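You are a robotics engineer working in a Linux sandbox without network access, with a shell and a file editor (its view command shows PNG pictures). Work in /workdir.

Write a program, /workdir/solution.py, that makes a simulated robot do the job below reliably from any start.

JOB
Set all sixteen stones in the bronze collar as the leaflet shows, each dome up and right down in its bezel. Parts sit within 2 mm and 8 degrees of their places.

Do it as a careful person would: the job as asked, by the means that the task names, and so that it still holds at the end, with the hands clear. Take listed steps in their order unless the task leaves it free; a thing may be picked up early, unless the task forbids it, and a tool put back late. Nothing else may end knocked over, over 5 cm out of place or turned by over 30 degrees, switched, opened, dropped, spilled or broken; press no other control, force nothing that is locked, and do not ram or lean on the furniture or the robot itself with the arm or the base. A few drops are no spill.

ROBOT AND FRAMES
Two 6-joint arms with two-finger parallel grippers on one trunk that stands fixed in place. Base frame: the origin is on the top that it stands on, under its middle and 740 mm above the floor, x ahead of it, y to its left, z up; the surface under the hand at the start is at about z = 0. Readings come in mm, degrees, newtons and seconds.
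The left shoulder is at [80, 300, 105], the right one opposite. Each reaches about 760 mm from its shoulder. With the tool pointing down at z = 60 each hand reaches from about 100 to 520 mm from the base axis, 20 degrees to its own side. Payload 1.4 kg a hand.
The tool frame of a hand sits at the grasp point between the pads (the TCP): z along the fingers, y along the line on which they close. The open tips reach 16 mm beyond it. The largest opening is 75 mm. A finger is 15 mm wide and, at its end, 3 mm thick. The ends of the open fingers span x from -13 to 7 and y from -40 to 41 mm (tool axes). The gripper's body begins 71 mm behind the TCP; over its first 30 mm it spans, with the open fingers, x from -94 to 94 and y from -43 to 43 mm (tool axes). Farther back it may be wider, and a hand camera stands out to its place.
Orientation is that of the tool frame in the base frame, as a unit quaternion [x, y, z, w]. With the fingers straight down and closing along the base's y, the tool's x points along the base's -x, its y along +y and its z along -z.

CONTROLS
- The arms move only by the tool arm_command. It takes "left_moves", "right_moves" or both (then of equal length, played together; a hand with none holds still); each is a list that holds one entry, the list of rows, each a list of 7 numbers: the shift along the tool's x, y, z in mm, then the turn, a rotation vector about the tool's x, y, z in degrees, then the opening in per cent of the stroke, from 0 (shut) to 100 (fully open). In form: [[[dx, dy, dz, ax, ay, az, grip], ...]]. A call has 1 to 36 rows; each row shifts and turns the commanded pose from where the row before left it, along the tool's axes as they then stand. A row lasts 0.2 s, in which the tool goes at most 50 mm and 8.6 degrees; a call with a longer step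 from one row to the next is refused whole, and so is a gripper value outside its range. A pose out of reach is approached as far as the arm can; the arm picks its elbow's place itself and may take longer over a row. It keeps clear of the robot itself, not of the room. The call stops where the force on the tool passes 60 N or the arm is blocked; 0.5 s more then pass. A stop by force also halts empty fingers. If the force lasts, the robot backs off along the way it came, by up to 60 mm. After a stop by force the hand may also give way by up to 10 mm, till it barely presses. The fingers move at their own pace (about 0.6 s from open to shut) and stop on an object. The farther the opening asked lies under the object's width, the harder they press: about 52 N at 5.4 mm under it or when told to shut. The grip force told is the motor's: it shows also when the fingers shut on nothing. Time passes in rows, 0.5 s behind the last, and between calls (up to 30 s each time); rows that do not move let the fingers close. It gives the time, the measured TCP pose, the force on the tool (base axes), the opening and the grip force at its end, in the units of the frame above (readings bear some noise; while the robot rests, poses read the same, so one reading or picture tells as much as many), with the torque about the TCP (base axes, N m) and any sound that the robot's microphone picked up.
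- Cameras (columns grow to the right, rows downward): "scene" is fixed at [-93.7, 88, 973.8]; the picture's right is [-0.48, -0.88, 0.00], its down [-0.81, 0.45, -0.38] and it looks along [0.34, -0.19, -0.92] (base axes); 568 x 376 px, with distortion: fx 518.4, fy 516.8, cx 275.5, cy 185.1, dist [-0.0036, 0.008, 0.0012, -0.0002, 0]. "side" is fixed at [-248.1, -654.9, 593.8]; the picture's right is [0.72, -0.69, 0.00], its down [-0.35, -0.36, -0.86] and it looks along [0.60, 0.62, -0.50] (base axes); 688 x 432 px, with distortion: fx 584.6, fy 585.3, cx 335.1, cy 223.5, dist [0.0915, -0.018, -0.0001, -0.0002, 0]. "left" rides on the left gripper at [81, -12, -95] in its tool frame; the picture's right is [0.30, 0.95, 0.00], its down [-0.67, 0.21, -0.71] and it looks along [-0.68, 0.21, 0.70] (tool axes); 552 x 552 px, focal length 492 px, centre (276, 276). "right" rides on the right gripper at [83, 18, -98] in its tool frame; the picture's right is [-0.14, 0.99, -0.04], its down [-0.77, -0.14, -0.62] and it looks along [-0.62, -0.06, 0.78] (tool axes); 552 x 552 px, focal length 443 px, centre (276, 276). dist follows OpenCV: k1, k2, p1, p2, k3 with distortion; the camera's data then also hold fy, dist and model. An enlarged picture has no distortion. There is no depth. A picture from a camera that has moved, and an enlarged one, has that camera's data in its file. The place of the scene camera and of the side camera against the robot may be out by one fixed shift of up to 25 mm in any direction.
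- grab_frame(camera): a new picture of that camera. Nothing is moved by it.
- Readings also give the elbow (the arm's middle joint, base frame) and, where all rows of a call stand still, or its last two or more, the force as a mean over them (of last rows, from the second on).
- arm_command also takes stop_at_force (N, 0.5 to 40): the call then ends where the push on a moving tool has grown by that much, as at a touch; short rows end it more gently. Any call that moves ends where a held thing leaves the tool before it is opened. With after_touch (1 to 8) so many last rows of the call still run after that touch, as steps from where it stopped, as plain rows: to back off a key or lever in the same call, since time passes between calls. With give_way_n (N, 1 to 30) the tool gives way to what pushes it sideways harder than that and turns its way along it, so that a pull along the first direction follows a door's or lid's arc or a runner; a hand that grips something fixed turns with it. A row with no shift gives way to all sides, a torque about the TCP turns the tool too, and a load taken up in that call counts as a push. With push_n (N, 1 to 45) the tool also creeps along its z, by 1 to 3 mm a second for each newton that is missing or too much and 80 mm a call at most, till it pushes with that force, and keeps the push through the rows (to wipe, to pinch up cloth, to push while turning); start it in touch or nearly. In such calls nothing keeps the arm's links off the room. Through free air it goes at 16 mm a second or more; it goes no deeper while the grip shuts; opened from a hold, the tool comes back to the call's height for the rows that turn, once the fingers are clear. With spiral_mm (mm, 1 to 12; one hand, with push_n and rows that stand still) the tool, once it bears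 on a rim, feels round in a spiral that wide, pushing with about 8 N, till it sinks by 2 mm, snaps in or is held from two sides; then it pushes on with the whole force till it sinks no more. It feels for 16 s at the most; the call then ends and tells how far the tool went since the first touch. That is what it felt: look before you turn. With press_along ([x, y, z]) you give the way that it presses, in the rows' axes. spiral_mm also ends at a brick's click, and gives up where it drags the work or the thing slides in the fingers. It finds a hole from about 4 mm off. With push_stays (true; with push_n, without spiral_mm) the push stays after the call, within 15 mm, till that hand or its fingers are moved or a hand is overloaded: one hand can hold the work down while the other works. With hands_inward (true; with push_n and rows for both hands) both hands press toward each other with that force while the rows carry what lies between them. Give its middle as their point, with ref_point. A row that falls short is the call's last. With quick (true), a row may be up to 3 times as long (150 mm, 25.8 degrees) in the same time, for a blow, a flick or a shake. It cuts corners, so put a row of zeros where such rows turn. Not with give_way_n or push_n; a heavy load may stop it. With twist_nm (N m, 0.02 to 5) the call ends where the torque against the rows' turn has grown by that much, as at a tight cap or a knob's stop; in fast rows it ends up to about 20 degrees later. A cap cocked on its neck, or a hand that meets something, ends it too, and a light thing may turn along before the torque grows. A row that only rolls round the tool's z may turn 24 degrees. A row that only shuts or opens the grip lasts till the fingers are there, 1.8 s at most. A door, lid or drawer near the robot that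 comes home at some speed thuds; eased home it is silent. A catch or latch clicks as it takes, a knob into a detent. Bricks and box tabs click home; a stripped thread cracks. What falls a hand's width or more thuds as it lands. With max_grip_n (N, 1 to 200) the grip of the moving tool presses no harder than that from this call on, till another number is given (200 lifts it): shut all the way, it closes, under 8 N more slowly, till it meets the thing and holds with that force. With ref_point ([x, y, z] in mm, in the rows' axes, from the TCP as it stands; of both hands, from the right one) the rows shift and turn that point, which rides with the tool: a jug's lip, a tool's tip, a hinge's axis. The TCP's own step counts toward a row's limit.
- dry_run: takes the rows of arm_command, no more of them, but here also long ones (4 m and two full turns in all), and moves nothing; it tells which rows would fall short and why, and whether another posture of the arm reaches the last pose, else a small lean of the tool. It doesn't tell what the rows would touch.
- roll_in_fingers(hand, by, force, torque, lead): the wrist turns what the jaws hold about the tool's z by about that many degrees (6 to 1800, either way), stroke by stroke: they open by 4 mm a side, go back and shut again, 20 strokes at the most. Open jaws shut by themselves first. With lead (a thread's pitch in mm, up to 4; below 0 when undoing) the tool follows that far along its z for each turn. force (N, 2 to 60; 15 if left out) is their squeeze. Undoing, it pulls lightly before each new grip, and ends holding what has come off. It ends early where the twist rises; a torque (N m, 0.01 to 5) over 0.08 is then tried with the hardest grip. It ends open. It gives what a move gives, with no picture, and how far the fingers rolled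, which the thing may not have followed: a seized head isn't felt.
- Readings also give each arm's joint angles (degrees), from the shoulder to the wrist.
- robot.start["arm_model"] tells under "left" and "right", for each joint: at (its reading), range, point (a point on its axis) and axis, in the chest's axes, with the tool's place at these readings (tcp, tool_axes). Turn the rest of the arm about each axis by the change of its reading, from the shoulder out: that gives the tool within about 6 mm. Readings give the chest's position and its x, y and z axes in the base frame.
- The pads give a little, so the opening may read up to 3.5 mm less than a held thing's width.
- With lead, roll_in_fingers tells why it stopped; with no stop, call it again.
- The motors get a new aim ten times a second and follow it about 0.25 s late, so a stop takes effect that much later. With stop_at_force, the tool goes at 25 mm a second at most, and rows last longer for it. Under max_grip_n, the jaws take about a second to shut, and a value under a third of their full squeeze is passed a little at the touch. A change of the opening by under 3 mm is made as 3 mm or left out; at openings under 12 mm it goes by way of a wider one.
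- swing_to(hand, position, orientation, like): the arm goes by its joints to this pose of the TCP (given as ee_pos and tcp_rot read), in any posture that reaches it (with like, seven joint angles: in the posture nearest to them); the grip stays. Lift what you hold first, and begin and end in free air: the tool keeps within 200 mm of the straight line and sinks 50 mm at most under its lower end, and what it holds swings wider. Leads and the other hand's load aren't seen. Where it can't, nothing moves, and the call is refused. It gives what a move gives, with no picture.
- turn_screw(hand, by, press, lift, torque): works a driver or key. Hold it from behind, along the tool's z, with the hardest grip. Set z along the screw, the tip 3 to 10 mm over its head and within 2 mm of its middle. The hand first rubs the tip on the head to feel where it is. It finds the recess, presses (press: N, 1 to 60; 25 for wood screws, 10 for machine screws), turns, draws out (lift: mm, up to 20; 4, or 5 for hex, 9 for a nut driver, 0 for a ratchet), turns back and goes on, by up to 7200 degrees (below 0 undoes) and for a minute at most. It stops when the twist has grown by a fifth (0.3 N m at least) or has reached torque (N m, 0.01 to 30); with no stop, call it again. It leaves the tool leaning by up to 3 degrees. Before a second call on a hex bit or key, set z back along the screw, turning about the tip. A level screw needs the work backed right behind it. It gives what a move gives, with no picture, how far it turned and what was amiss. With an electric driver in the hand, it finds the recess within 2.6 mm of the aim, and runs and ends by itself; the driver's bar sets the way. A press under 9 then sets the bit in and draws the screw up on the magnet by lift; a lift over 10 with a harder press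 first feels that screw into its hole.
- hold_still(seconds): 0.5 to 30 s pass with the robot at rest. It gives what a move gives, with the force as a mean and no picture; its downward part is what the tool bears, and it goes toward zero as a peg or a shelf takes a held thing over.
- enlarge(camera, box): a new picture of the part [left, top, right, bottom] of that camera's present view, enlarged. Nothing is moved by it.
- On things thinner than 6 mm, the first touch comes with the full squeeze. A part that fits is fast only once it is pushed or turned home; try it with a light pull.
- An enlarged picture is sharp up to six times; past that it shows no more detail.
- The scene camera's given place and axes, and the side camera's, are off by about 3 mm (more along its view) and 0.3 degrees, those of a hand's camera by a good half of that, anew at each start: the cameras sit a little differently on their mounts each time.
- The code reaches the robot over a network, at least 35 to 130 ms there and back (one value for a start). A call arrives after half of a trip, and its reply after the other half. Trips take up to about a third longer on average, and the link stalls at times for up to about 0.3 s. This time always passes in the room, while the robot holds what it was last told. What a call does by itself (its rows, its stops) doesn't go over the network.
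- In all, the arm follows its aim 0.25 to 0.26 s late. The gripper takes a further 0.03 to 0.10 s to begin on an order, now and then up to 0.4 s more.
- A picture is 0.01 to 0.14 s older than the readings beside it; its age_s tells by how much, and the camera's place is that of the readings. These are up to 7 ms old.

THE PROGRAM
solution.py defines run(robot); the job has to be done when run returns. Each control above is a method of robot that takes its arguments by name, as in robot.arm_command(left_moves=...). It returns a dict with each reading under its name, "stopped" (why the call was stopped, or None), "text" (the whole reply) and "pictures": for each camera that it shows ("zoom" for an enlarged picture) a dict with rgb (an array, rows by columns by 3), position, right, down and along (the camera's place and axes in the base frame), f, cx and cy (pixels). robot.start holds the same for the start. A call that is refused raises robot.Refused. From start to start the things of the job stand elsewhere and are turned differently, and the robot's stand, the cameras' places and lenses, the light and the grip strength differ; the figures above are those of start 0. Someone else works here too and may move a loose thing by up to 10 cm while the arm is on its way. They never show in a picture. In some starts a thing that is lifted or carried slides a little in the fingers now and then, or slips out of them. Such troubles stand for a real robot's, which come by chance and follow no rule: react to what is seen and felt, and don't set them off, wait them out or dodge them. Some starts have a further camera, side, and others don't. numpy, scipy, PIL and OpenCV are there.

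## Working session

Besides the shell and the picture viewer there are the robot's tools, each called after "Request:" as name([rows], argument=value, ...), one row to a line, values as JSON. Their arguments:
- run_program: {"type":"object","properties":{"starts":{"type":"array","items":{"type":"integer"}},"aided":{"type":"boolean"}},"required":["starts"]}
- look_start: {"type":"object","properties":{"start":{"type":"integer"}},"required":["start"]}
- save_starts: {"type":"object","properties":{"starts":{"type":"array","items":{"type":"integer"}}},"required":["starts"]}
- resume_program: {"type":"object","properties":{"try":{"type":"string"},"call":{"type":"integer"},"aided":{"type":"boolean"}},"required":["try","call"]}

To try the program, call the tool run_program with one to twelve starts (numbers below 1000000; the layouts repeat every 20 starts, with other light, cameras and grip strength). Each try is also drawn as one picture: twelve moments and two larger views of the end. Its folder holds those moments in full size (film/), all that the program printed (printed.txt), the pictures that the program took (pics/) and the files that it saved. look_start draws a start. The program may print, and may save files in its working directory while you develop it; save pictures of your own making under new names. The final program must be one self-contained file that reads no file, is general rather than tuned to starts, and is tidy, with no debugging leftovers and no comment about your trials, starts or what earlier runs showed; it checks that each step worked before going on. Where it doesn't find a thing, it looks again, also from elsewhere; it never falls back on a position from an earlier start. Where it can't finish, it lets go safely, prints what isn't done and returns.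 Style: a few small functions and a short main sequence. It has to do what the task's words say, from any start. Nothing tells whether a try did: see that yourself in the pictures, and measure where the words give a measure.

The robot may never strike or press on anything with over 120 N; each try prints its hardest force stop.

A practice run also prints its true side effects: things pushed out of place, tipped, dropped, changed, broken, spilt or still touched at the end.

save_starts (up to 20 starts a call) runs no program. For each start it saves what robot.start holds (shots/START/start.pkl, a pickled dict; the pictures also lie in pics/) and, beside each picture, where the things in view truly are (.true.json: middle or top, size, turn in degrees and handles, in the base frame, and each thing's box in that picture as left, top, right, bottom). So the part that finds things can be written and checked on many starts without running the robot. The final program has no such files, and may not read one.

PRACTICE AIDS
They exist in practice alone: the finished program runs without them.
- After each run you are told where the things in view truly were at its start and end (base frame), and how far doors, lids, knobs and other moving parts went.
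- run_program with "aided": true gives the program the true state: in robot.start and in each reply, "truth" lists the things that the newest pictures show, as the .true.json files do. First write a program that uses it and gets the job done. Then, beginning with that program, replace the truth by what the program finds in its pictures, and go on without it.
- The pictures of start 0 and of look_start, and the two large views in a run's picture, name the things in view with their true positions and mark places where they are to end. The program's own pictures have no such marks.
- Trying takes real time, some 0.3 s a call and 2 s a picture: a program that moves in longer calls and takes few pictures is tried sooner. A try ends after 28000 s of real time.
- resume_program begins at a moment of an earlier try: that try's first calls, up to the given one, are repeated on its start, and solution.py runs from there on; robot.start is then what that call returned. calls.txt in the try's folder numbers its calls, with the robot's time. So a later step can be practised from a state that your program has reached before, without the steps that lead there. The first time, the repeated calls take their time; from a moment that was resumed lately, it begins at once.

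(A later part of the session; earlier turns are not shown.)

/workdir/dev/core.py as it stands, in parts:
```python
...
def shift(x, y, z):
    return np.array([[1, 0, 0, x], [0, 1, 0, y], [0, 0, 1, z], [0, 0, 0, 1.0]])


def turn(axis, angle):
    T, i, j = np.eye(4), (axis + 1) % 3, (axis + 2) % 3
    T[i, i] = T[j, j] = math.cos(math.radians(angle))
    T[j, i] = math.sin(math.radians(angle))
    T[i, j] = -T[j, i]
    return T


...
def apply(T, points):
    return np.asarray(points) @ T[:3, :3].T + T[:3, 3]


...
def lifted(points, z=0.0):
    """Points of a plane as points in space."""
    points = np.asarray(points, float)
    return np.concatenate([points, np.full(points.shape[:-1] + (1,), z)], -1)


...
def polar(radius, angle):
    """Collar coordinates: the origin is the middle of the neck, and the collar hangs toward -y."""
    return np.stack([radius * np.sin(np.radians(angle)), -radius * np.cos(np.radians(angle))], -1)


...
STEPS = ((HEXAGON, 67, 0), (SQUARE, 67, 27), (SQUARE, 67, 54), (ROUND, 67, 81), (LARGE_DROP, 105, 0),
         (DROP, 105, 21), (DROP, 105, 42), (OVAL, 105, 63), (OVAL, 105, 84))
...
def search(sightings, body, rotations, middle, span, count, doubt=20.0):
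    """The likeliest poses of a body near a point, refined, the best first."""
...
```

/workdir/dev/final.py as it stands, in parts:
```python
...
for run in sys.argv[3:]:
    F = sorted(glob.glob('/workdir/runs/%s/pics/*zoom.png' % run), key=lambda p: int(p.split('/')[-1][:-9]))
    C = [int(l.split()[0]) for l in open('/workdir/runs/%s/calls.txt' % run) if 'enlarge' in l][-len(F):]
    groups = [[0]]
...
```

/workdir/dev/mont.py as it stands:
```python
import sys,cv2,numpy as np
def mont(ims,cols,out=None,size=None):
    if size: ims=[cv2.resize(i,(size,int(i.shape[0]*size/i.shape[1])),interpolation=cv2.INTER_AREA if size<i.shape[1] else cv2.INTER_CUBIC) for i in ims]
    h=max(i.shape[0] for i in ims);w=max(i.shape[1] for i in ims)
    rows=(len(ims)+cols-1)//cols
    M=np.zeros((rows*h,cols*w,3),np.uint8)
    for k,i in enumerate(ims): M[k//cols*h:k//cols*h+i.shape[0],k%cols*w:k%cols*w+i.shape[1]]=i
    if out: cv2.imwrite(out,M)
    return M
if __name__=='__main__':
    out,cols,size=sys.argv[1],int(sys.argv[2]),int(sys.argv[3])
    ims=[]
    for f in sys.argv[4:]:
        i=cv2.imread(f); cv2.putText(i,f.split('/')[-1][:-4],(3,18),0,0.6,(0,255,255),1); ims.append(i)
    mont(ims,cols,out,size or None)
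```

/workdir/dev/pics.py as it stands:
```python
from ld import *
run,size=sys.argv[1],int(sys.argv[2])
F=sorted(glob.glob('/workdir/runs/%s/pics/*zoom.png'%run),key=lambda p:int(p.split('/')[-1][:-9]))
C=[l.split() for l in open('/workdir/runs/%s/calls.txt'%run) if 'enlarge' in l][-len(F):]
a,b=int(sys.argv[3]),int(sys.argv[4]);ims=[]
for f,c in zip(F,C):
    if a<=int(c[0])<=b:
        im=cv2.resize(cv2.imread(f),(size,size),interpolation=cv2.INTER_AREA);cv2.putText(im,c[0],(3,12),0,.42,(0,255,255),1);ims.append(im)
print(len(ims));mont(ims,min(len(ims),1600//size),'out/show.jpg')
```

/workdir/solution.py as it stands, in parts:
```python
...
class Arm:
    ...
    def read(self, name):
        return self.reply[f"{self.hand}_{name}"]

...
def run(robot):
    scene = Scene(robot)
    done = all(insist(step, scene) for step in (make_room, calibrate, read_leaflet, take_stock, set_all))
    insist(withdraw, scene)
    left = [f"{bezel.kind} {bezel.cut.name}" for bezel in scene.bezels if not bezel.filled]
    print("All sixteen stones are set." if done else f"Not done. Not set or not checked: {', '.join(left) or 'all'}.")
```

View /workdir/out/finalA.jpg

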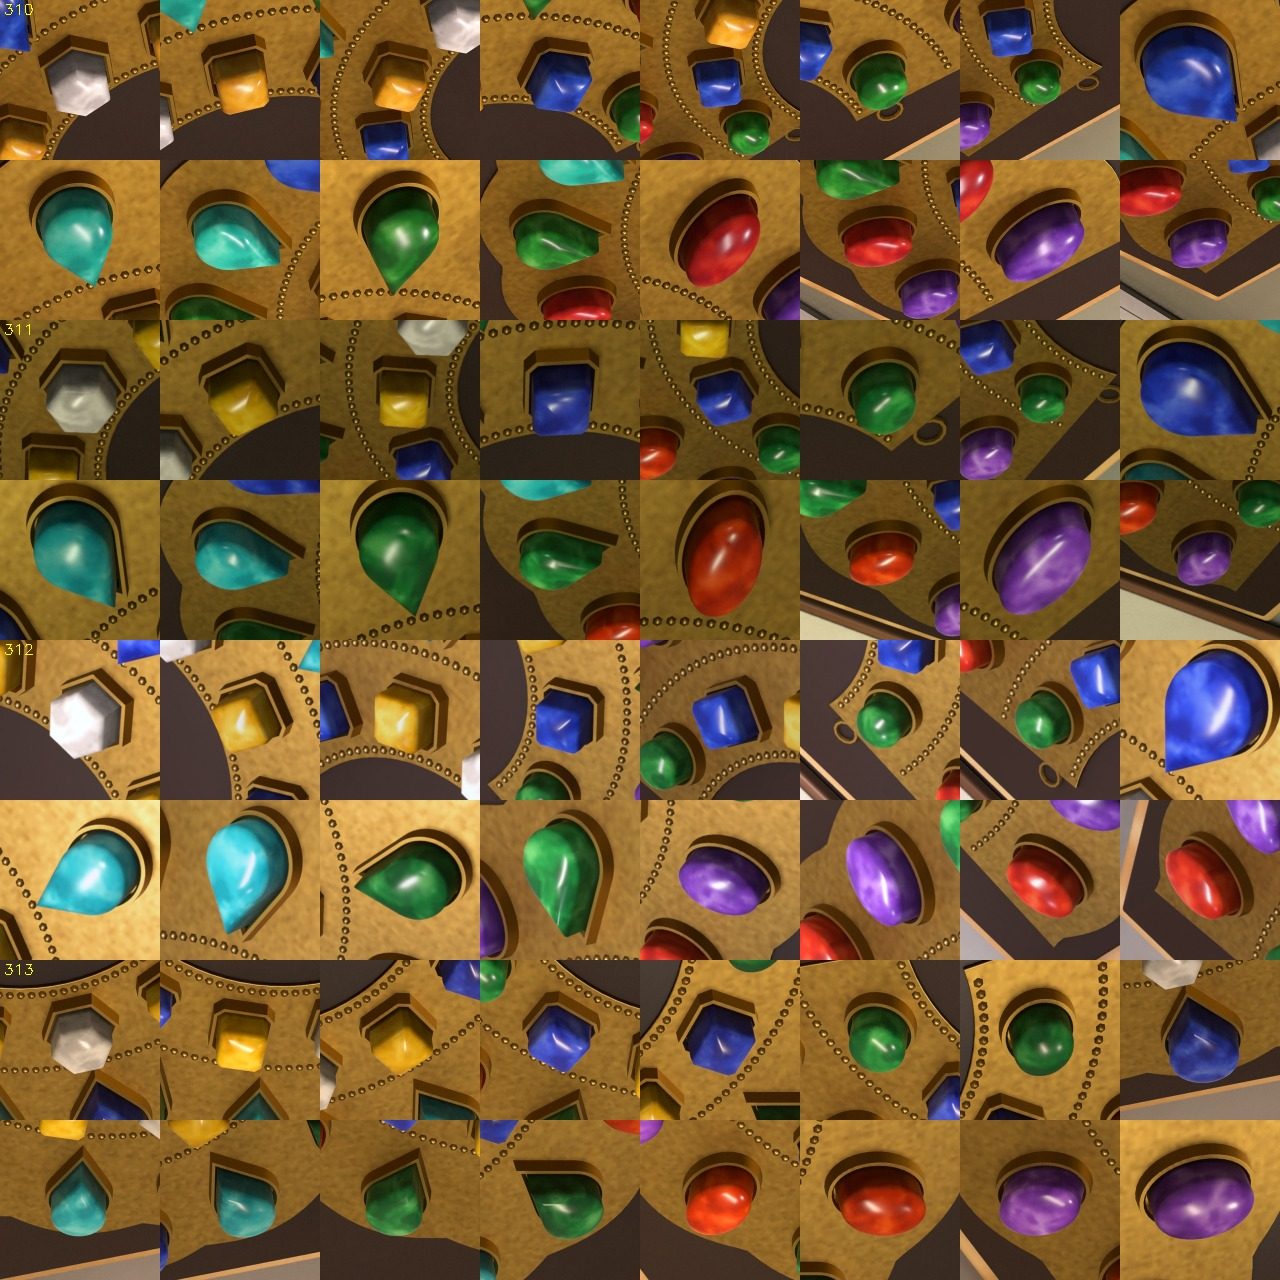

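View /workdir/out/finalB.jpg

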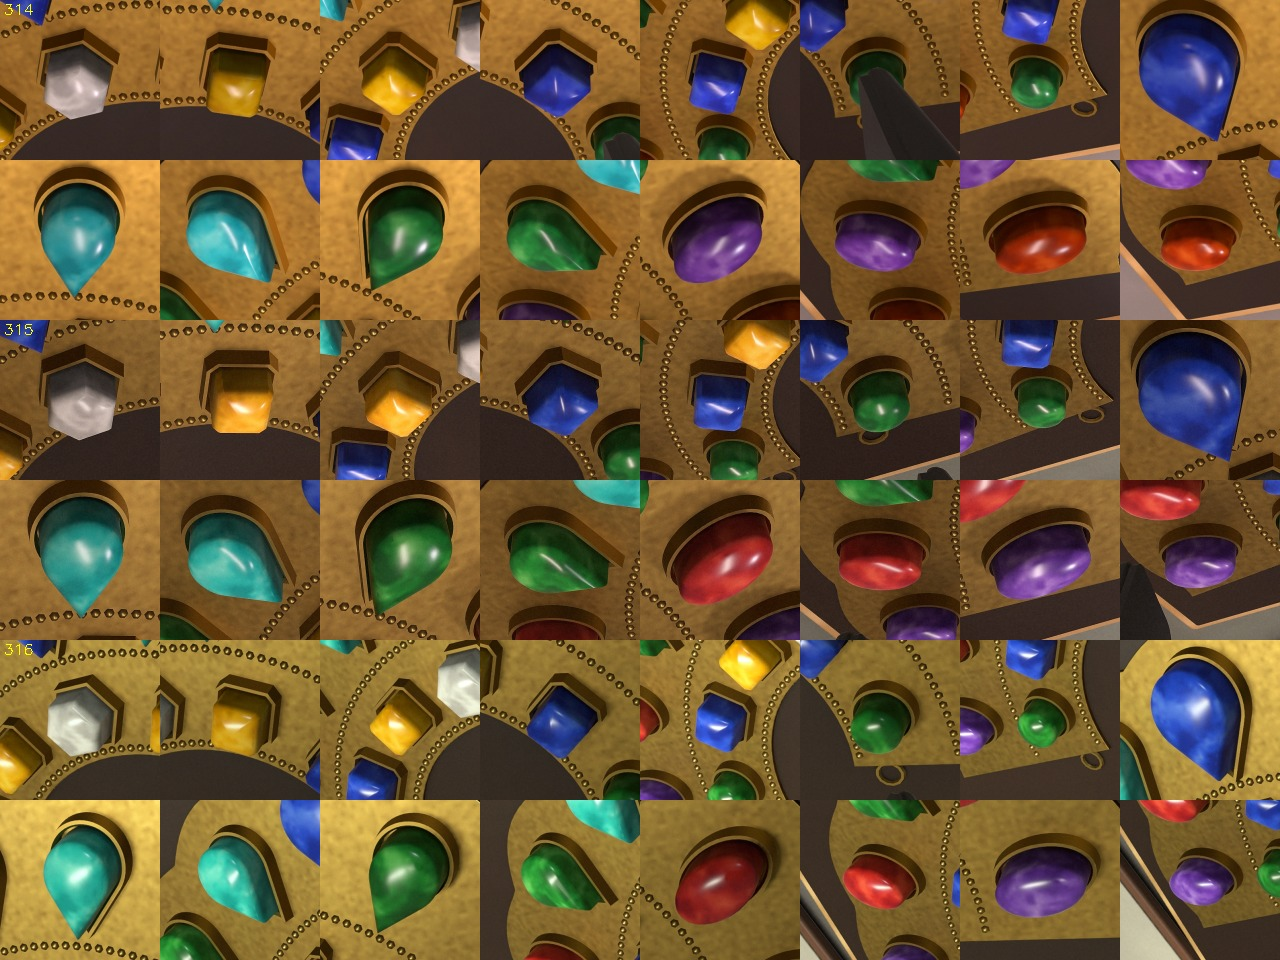

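View /workdir/out/finalC.jpg

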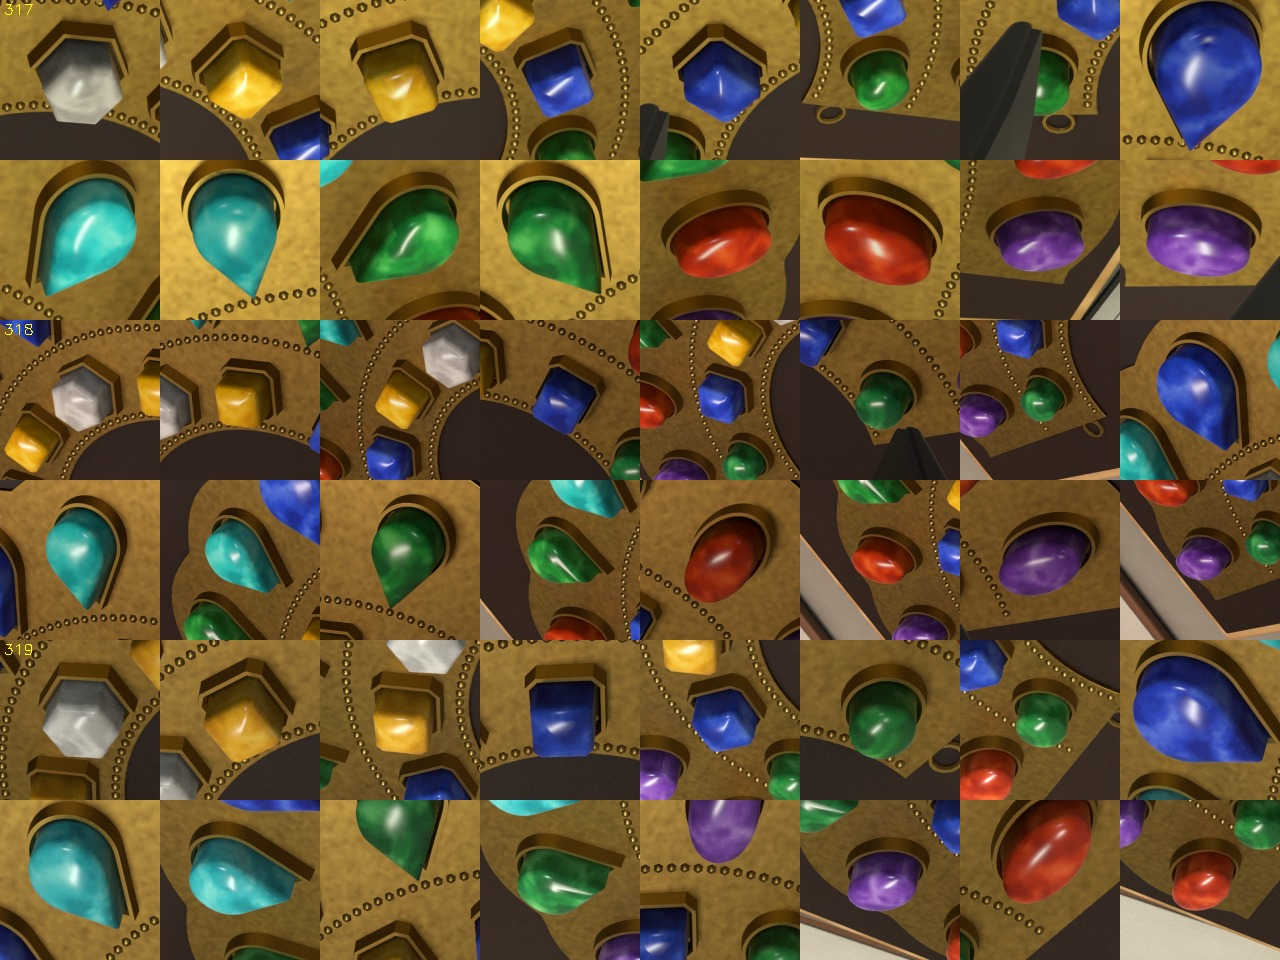

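```bash
cd /workdir && cat > dev/t74.py <<'EOF'
from ld import *
from scipy.optimize import least_squares
# block yaw; then cut letter, x, y, z, yaw of each listed stone at the end
D={310:(7,"o385,6,30,92 o195,-54,30,124 d359,-64,30,48 d329,-88,30,28 d293,-99,30,7 d255,-97,30,-15 d221,-80,30,-35 o379,-32,30,-110 o180,-18,30,103 c217,-14,30,115 s339,-28,30,151 s258,-57,30,70 h289,-61,30,127 s318,-50,30,-146 s232,-41,30,43",287,-47),
311:(-97,"o280,-117,37,-12 o244,-102,37,-34 d233,66,37,-138 d200,-40,37,-75 d197,-1,37,-96 d209,36,37,-120 d216,-75,37,-55 o266,86,37,-160 o304,93,37,-1 c301,54,37,25 s257,-63,37,47 s240,-37,37,20 h235,-6,37,143 s247,25,37,147 s270,45,37,-151",251,-7),
312:(-11,"o190,94,38,86 o195,52,38,-73 d362,-12,38,32 d323,-27,38,10 d282,-27,38,-11 d243,-12,38,-32 d213,16,38,-53 o393,15,38,53 o411,52,38,74 c371,60,38,159 s237,53,38,-155 s258,27,38,52 h290,13,38,-11 s323,14,38,-164 s352,31,38,-47",292,29),
313:(165,"o374,-39,31,-99 o204,42,31,47 d232,64,31,-153 d267,74,31,-174 d303,72,31,166 d335,56,31,143 d360,29,31,123 o373,-3,31,102 o185,12,31,68 c340,-30,31,161 s336,-2,31,21 s264,38,31,102 h294,37,31,105 s319,23,31,-42 s237,25,31,-141",290,23),
314:(8,"o175,-17,35,104 o190,-49,35,-55 d346,-57,35,51 d248,-89,35,-14 d284,-91,35,8 d318,-79,35,29 d215,-74,35,-35 o363,-26,35,71 o369,10,35,-88 c210,-12,35,7 s225,-36,35,-46 s250,-52,35,71 h279,-55,35,-52 s307,-45,35,-145 s326,-23,35,62",277,-41),
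315:(-3,"o157,27,35,-87 o365,-23,35,-120 d189,-46,35,-46 d302,-73,35,18 d262,-79,35,-3 d222,-70,35,-24 d338,-54,35,39 o166,-13,35,113 o378,15,35,-100 c197,25,35,3 s323,-13,35,141 s232,-29,35,-30 h264,-38,35,-123 s208,-6,35,-147 c337,17,35,108",265,-23),
316:(-102,"o325,-18,33,174 o252,-198,33,141 d228,-170,33,-60 d230,-65,33,-123 d215,-99,33,-101 d215,-136,33,-81 d255,-38,33,-144 o287,-22,33,16 o284,-215,33,162 c318,-54,33,-61 s268,-163,33,42 s253,-136,33,-164 h251,-106,33,-42 s265,-79,33,-128 s288,-60,33,-155",266,-109),
317:(-176,"o158,-56,32,87 o167,-17,32,66 d338,27,32,142 d223,41,32,-155 d262,51,32,-176 d302,46,32,162 d190,17,32,-134 o365,-3,32,120 o379,-41,32,100 c199,-54,32,84 s324,-15,32,130 s233,0,32,121 h265,10,32,124 s297,5,32,-23 s210,-22,32,148",266,-5),
318:(-88,"o303,9,36,8 o274,-178,36,154 d241,-25,36,-131 d226,-127,36,-67 d217,-92,36,-89 d223,-56,36,-109 d245,-157,36,-47 o269,-2,36,28 o309,-187,36,176 c308,-151,36,97 s280,-141,36,-124 s261,-119,36,-151 h253,-91,36,-28 s259,-62,36,65 s278,-39,36,-52",267,-90),
319:(-90,"o333,-167,31,-6 o296,-157,31,-26 d265,8,31,-132 d245,-24,31,-111 d238,-63,31,-90 d245,-101,31,-68 d266,-133,31,-48 o295,32,31,-152 c333,4,31,-143 s304,-117,31,144 s284,-32,31,-117 h276,-63,31,-90 s284,-94,31,27 s303,-8,31,36 c333,-129,31,-112",291,-63)}
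B=[(r,s*a) for _,r,a in STEPS for s in {1,-1 if a else 1}];P=np.array([polar(r,a) for r,a in B]);SYM=dict(o=180,d=360,c=1e-9,s=90,h=60)
for n,(yaw,t,bx,by) in D.items():
    K=[w[0] for w in t.split()];S=np.array([eval(w[1:]) for w in t.split()],float)
    f=lambda v:apply(shift(bx+v[0],by+v[1],0)@turn(Z,yaw+v[2]),lifted((P+(0,53))*v[3]))[:,:2]
    i=np.linalg.norm(S[:,None,:2]-f([0,0,0,1]),axis=2).argmin(1)
    v=least_squares(lambda v:(f(v)[i]-S[:,:2]).ravel(),[0,0,0,1]).x
    da=[abs((s[3]-yaw-v[2]-B[j][1]+SYM[k]/2)%SYM[k]-SYM[k]/2) for k,s,j in zip(K,S,i)]
    print(n,'bezels',len(set(i)),'worst mm %.1f deg %.1f z-spread %.0f'%(np.linalg.norm(f(v)[i]-S[:,:2],axis=1).max(),max(da),np.ptp(S[:,2])),v.round(2))
EOF
python dev/t74.py
python - <<'EOF'
import glob,cv2,numpy as np
def pics(run):
    F=sorted(glob.glob('/workdir/runs/%s/pics/*zoom.png'%run),key=lambda p:int(p.split('/')[-1][:-9]))
    C=[int(l.split()[0]) for l in open('/workdir/runs/%s/calls.txt'%run) if 'enlarge' in l][-len(F):]
    G=[[0]]
    for i in range(1,len(C)): (G[-1].append(i) if C[i]==C[i-1]+1 else G.append([i]))
    return F,G
ims=[]
for s in range(300,320):
    F,G=pics('%03d_start%d'%(34+(s>=310),s));g=[g for g in G if len(g)==3][0]
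    im=cv2.imread(F[g[2]]);m=im.shape[0]//6;im=cv2.resize(im[m:-m,m:-m],(200,200),interpolation=cv2.INTER_AREA);cv2.putText(im,str(s),(3,14),0,.5,(0,0,255),2);ims.append(im)
for s,k in((314,5),(317,6),(319,10),(319,12)):
    F,G=pics('035_start%d'%s);g=[g for g in G if len(g)>=16][0][-16:]
    im=cv2.resize(cv2.imread(F[g[k]]),(200,200),interpolation=cv2.INTER_AREA);cv2.putText(im,str(s),(3,14),0,.5,(0,255,255),1);ims.append(im)
cv2.imwrite('/workdir/out/show.jpg',np.vstack([np.hstack(ims[i:i+8]) for i in(0,8,16)]),[1,92])
EOF
```

```text
310 bezels 15 worst mm 0.9 deg 1.3 z-spread 0 [ 0.18 -0.68 -0.28  0.99]
311 bezels 15 worst mm 1.0 deg 2.3 z-spread 0 [-1.23 -0.27  0.31  1.01]
312 bezels 15 worst mm 0.9 deg 0.7 z-spread 0 [ 0.26 -0.96  0.31  1.08]
313 bezels 15 worst mm 0.8 deg 1.1 z-spread 0 [-0.03  1.29 -0.08  0.94]
314 bezels 15 worst mm 0.9 deg 1.3 z-spread 0 [ 0.3  -1.37 -0.25  0.94]
315 bezels 15 worst mm 0.8 deg 0.9 z-spread 0 [-0.16 -0.7  -0.07  1.06]
316 bezels 15 worst mm 0.9 deg 0.6 z-spread 0 [-1.11  0.2   0.55  0.96]
317 bezels 15 worst mm 0.8 deg 0.9 z-spread 0 [-0.28  0.71 -0.11  1.06]
318 bezels 15 worst mm 0.9 deg 0.7 z-spread 0 [-0.61 -0.29 -0.29  0.94]
319 bezels 15 worst mm 0.9 deg 0.7 z-spread 0 [-0.71  0.42  0.26  1.01]
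```

View /workdir/out/show.jpg

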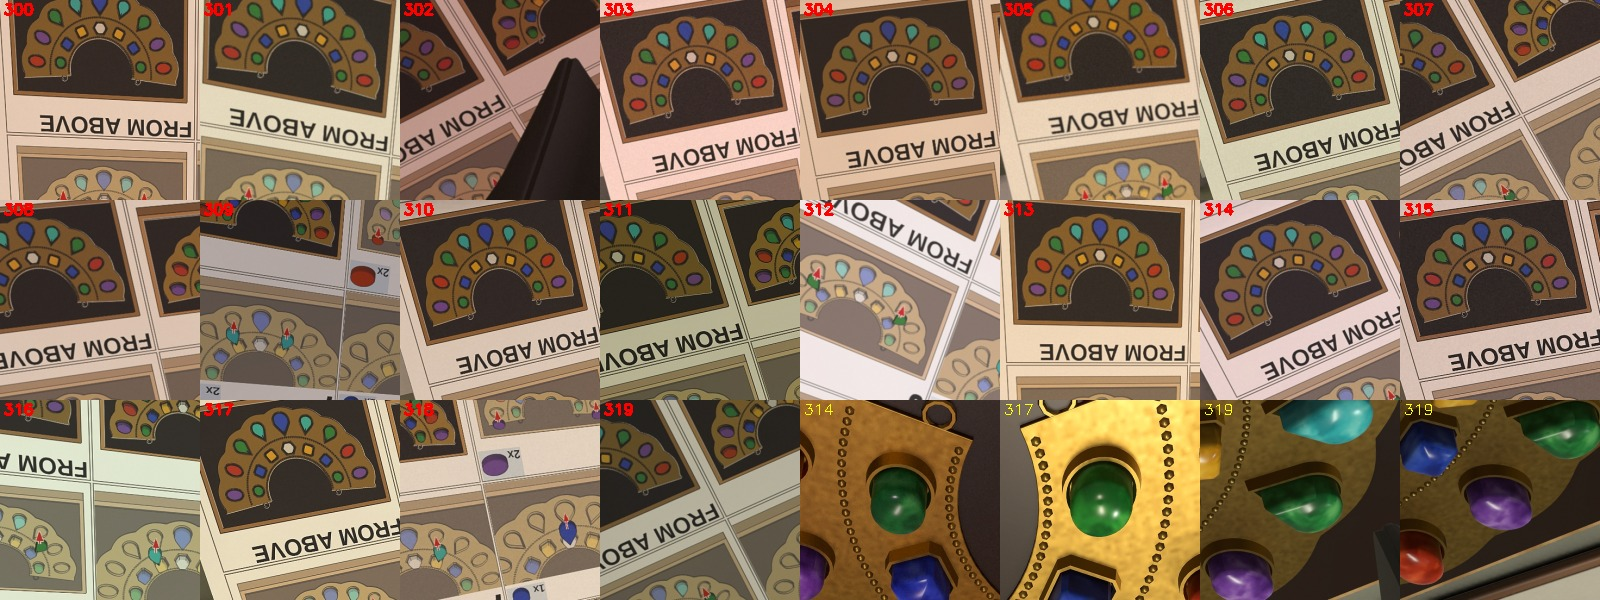

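```bash
cd /workdir && python - <<'EOF'
import re,glob,cv2,numpy as np
for d in sorted(glob.glob('runs/03[45]_*')):
    L=[l.split() for l in open(d+'/calls.txt')]
    L=[l for l in L if len(l)>3 and l[3]!='dry_run']
    s=''.join({'arm_command':'a','enlarge':'E','hold_still':'h'}.get(l[3],'?') for l in L)
    first=re.search('a{5,}hE',s).start()
    looks=[(m.start(),len(m.group(1)),len(m.group(2))) for m in re.finditer('(a+)h(E+)',s) if m.start()>=first]
    print(d[-3:],'first pick at',L[first][0],' '.join((str(a) if a>3 else '.')+('' if e==1 else '*' if e<16 else '#') for _,a,e in looks).replace('. ','.').replace(' .','.')) if d[-3:] in('304','310','311','312','318','309','301') else None
EOF
```

```text
301 first pick at 601 6.*.* 8*.7.*.* 8* 4 5.*.* 10* 9*.5.*.* 10* 4 6.*.* 9*.7.*.* 9*.6.*.* 9*.7 9..4 6.*.* 7* 8* 10* 10* 9* 9 9...5.*.* 8*.7.*.* 10*.6 9..4 8.*.* 8*.5.*.* 9*.8.*.* 10*.6.*.* 8*.7.*.* 8*.5.*.* 9*.4......5.*.* 10*..#.#.*.*.*
304 first pick at 554 5.*.* 8*.7.*.* 8*.5.*.* 8* 4 5.*.* 8*.5.*.* 9*.5.*.* 10*.5* 9 11.....5.*.* 9*.7.*.* 8*......5.*.* 8*.6.*.* 10*.6.*.* 8*.5.* 4* 10* 4 5.*.* 8*.8.*.* 10* 4 5.* 4* 10*.4......8.*.* 10*..#.#.*.*.*
309 first pick at 552 6.*.* 9*.5.* 4* 10*.8.* 4* 8*.5 9...5 9...5.* 4* 8*.5 9...9 10..5 8.*.* 8*.5.*.* 10*.7* 9....5 10....5.*.* 8*.4....5.*.* 10*.5.*.* 8*.5.*.* 10* 4 7.*.* 10*.5.*.* 9*.7.*.* 10*.5.*.* 9*.5.*.* 8*.7 9...6.*.* 8*..#.#.*.*.*.*.*.*
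310 first pick at 504 7.*.* 8*.5.* 4* 10* 10*.7.* 4* 10*.5.*.* 9*.6.*.* 10*.5.*.* 9*.6.*.* 10*.7.*.* 10*.6.*.* 10*.7.*.* 10* 9*.6.*.* 10*.10....5 9...7 9...5.* 4* 8*.8.*.* 9*.6.*.* 9*.5.*.* 8*.8.*.* 10*..#.#
311 first pick at 544 7.*.* 8*.5.*.* 10*.7.*.* 10*.5.*.* 10*.7.*.* 8*.7 9..4 7 9...5.*.* 8*.5 9...5 9...7.*.* 8*.5.*.* 9*.6.*.* 9*.5 9...5.*.* 9*.5.*.* 8*.5 9...7.*.* 10*.6.*.* 10*.6 9...5 9...5.* 4* 10*.6.*.* 8*.5.*.* 10*..#.#
312 first pick at 589 5.*.* 10*.5.*.* 9*.5.*.* 10*.8.*.* 8* 10*.7.*.* 10*.5.*.* 10*.5.* 4* 10* 4 5.*.* 8*.11....5.* 4* 8*.5 9...5.*.* 10*.5.* 4* 10* 4 8.*.* 10*.5.*.* 8*.6.*.* 10*.5 9...8.*.* 9* 4 6 9...8.*.* 10*..#.#.*.*.*
318 first pick at 516 5....6 10...6.*.* 8*.6.*.* 10*.5 10...7.* 4* 8* 10*.5.*.* 10* 4 7.*.* 8*.5.* 4* 9*.6 9...7 10...6.*.* 10*.5.*.* 10*.6.*.* 8* 4 5 9...5 9...8.*.* 8*.5.* 4* 10* 9*.6.*.* 8*.6.*.* 9*.5.*.* 8*.6.*.* 9*.8.* 4* 9*..#.#
```

```bash
cd /workdir && python - <<'EOF'
import re,glob,cv2,numpy as np
def load(run):
    F=sorted(glob.glob('/workdir/runs/%s/pics/*zoom.png'%run),key=lambda p:int(p.split('/')[-1][:-9]))
    L=[l.split() for l in open('/workdir/runs/%s/calls.txt'%run)];L=[l for l in L if len(l)>3 and l[3]!='dry_run']
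    s=''.join({'arm_command':'a','enlarge':'E','hold_still':'h'}.get(l[3],'?') for l in L)
    E=[i for i,c in enumerate(s) if c=='E'][-len(F):]
    return L,s,list(zip(E,F))
def row(run,pat,before,n=8,k=0):
    L,s,E=load(run);p=list(re.finditer(pat,s))[k].start();j=[i for i,(e,_) in enumerate(E) if e>p][0]-before;ims=[]
    for e,f in E[j:j+n]:
        im=cv2.resize(cv2.imread(f),(200,200),interpolation=cv2.INTER_AREA);cv2.putText(im,run[-3:]+':'+L[e][0],(3,14),0,.5,(0,255,255),1);ims.append(im)
    return np.hstack(ims)
R=[row('034_start304','a{11}hEa',4),row('035_start310','a{10}hEa',1),np.hstack([row('035_start312','a{11}hEa',1,7),row('035_start312','hEEEa',-2,1,1)])]
cv2.imwrite('out/show.jpg',np.vstack(R),[1,92])
EOF
cmp solution.py runs/035_start319/solution.py && cmp solution.py runs/034_start300/solution.py && echo same; grep -nE "open\(|truth|pickle|import os|sys\.|TODO|start[0-9]" solution.py
```

```text
same
```

View /workdir/out/show.jpg

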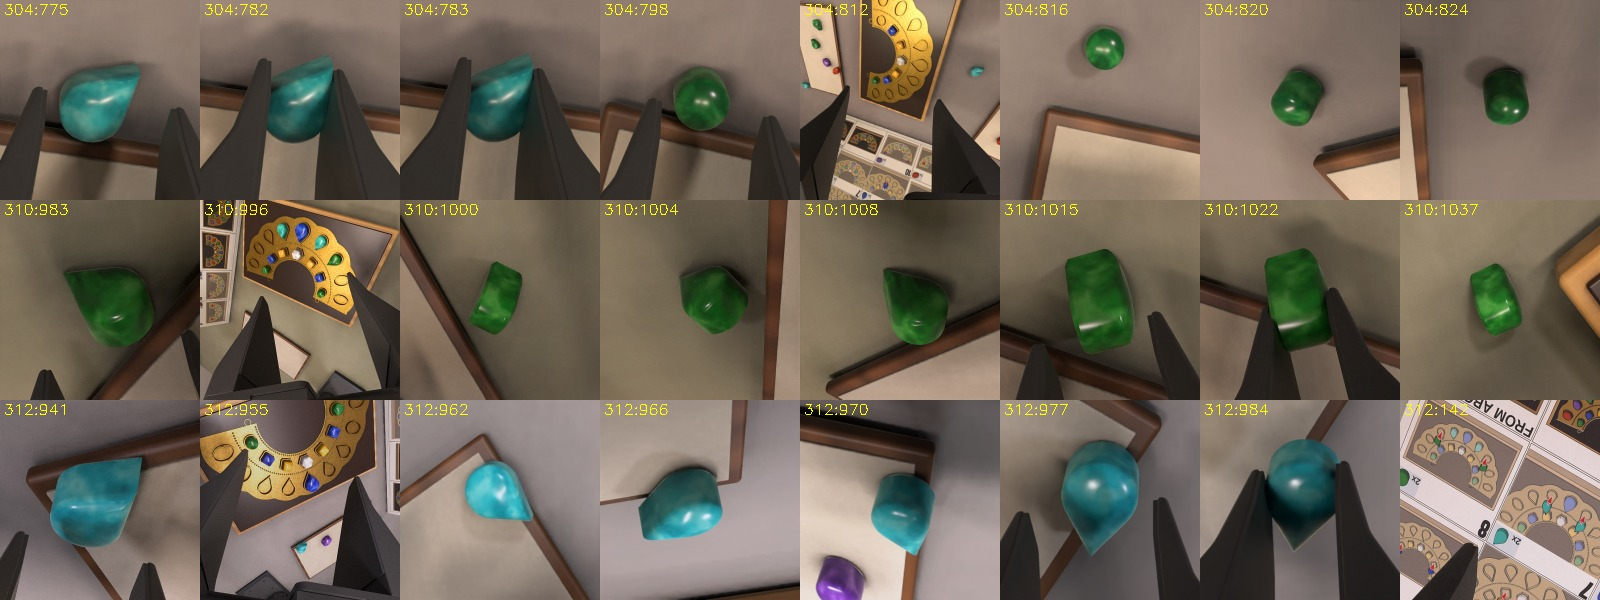

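```bash
cd /workdir && python dev/pics.py 035_start312 300 143 152; cp solution.py bak/solution_035.py; python -c "import ast;ast.parse(open('/workdir/solution.py').read());print('ok')"
```

```text
3
ok
```

View /workdir/out/show.jpg

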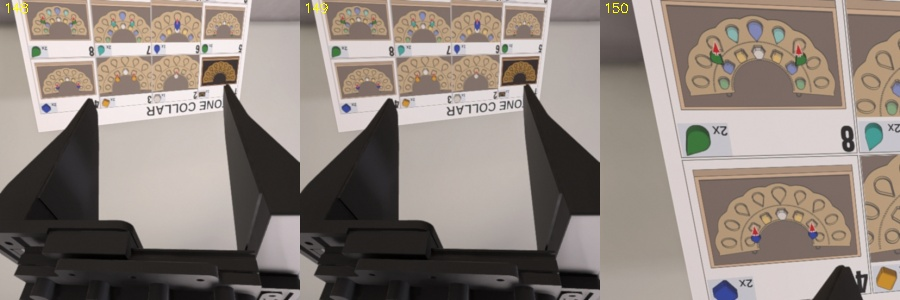

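```bash
cd /workdir && python dev/pics.py 035_start312 300 151 162
```

```text
3
```

View /workdir/out/show.jpg

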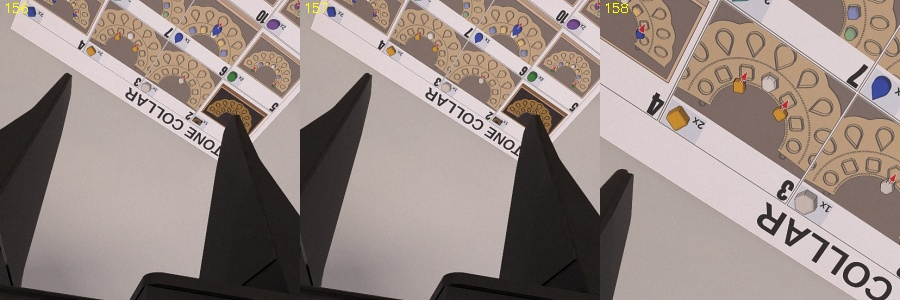

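```bash
cd /workdir && python - <<'EOF'
import re,glob
for d in sorted(glob.glob('runs/03[0-5]_*')+glob.glob('runs/027_*')):
    L=[l.split() for l in open(d+'/calls.txt')]
    L=[l for l in L if len(l)>3 and l[3]!='dry_run']
    s=''.join({'arm_command':'a','enlarge':'E','hold_still':'h'}.get(l[3],'?') for l in L)
    m=[L[x.start()][0] for x in re.finditer('EEE',s[:260])]
    print(d[-3:],len(m),m[0],m[-1],end=' | ')
EOF
python dev/pics.py 035_start312 260 130 200
```

```text
200 3 133 149 | 201 2 134 142 | 202 3 133 149 | 203 2 138 146 | 204 2 133 141 | 205 3 139 155 | 206 2 135 143 | 207 2 133 141 | 208 3 134 150 | 209 6 134 174 | 214 4 209 233 | 216 3 145 161 | 217 2 134 142 | 218 3 133 149 | 219 2 133 141 | 223 2 138 146 | 229 8 185 241 | 232 3 134 150 | 223 2 139 147 | 240 3 134 150 | 241 2 134 142 | 242 4 134 158 | 244 3 132 148 | 245 2 196 204 | 246 3 132 148 | 247 4 133 157 | 248 2 134 142 | 251 5 134 166 | 244 3 132 148 | 260 2 134 142 | 262 3 133 149 | 269 5 134 166 | 270 3 133 149 | 273 2 158 166 | 276 2 134 142 | 278 3 133 149 | 203 2 133 141 | 206 2 158 166 | 209 5 134 166 | 212 5 132 164 | 273 2 158 166 | 284 2 133 141 | 300 3 133 149 | 301 3 133 149 | 302 3 133 149 | 303 2 133 141 | 304 2 133 141 | 305 3 134 150 | 306 2 133 141 | 307 5 144 176 | 308 8 132 188 | 309 3 134 150 | 310 2 134 142 | 311 3 133 149 | 312 5 132 164 | 313 3 133 149 | 314 3 134 150 | 315 3 133 149 | 316 3 134 150 | 317 4 134 158 | 318 3 134 150 | 319 5 133 165 | 21
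```

View /workdir/out/show.jpg

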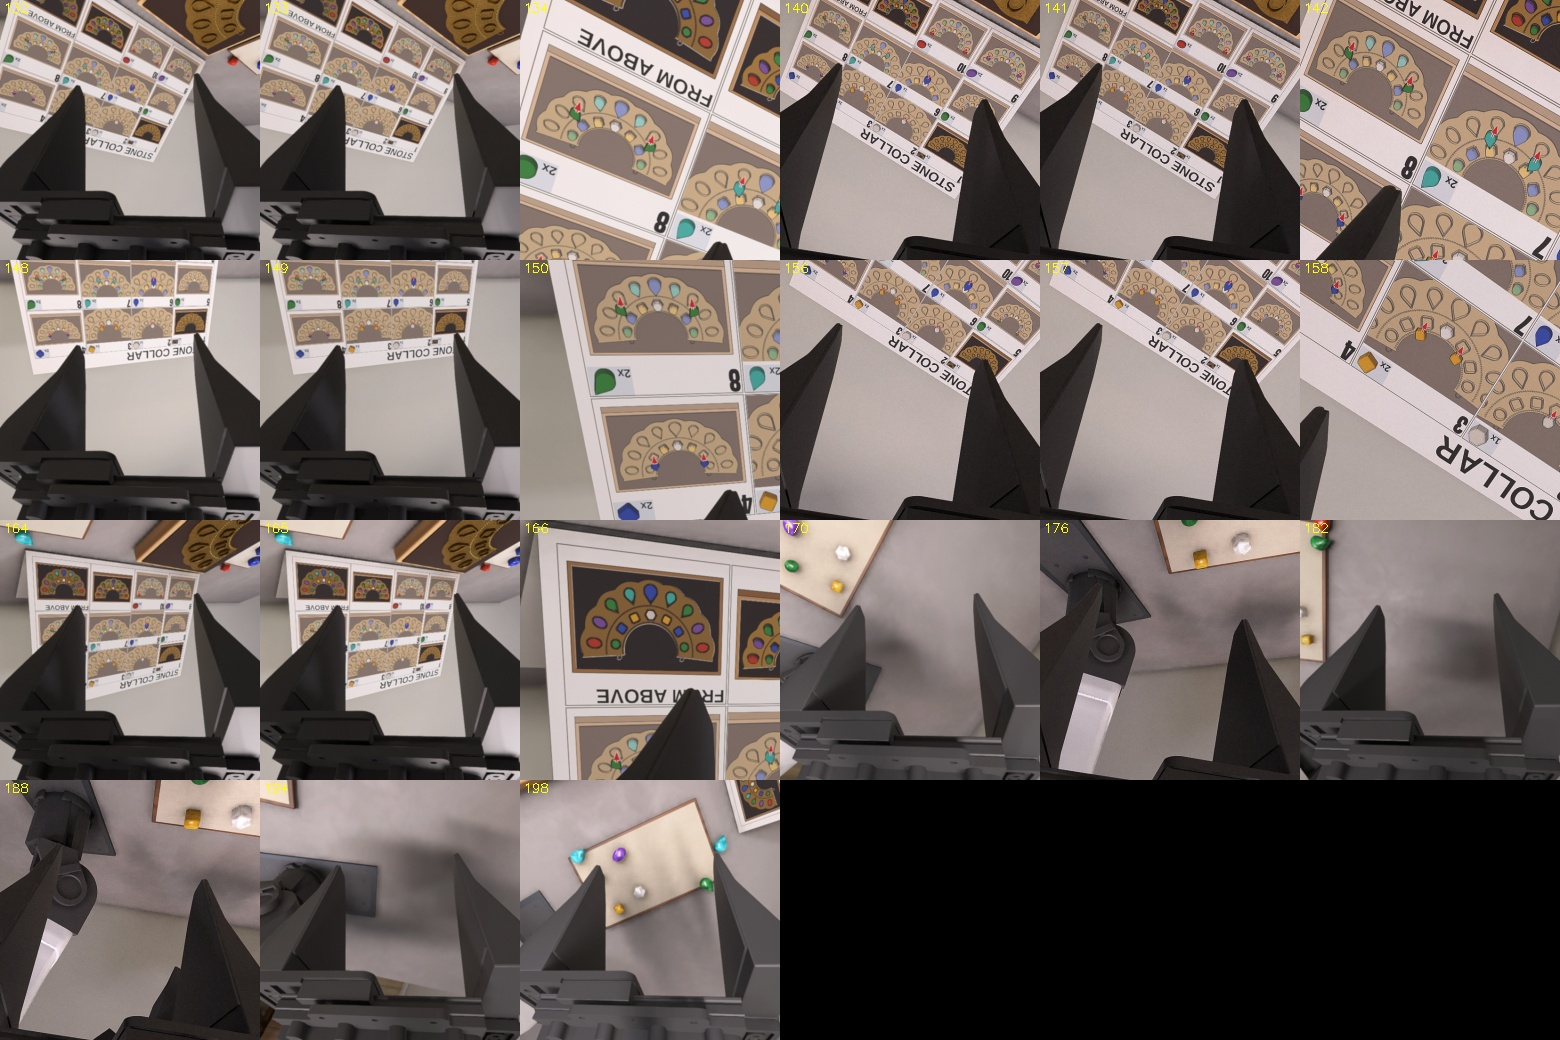

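```bash
cd /workdir && python - <<'EOF'
import re,glob,cv2,numpy as np
R=[]
for run in ('034_start308','027_start229' if glob.glob('runs/027_start229') else glob.glob('runs/03*_start229')[0][5:]):
    F=sorted(glob.glob('/workdir/runs/%s/pics/*zoom.png'%run),key=lambda p:int(p.split('/')[-1][:-9]))
    L=[l.split() for l in open('/workdir/runs/%s/calls.txt'%run)];L=[l for l in L if len(l)>3 and l[3]!='dry_run']
    s=''.join({'arm_command':'a','enlarge':'E','hold_still':'h'}.get(l[3],'?') for l in L)
    E=dict(zip([i for i,c in enumerate(s) if c=='E'][-len(F):],F));print(run)
    for k in (1,2):
        ims=[]
        for x in re.finditer('EEE',s[:260]):
            im=cv2.resize(cv2.imread(E[x.start()+k]),(200,200),interpolation=cv2.INTER_AREA);cv2.putText(im,L[x.start()+k][0],(3,14),0,.5,(0,0,255),1);ims.append(im)
        R.append(np.hstack(ims))
cv2.imwrite('out/show.jpg',np.vstack(R),[1,92])
EOF
grep -n "leaflet" -il src/*.py
```

```text
034_start308
030_start229
src/p0_geometry.py
src/p1_shapes.py
src/p5_scene.py
src/p7_calibrate.py
src/p8_survey.py
src/p9b_handle.py
```

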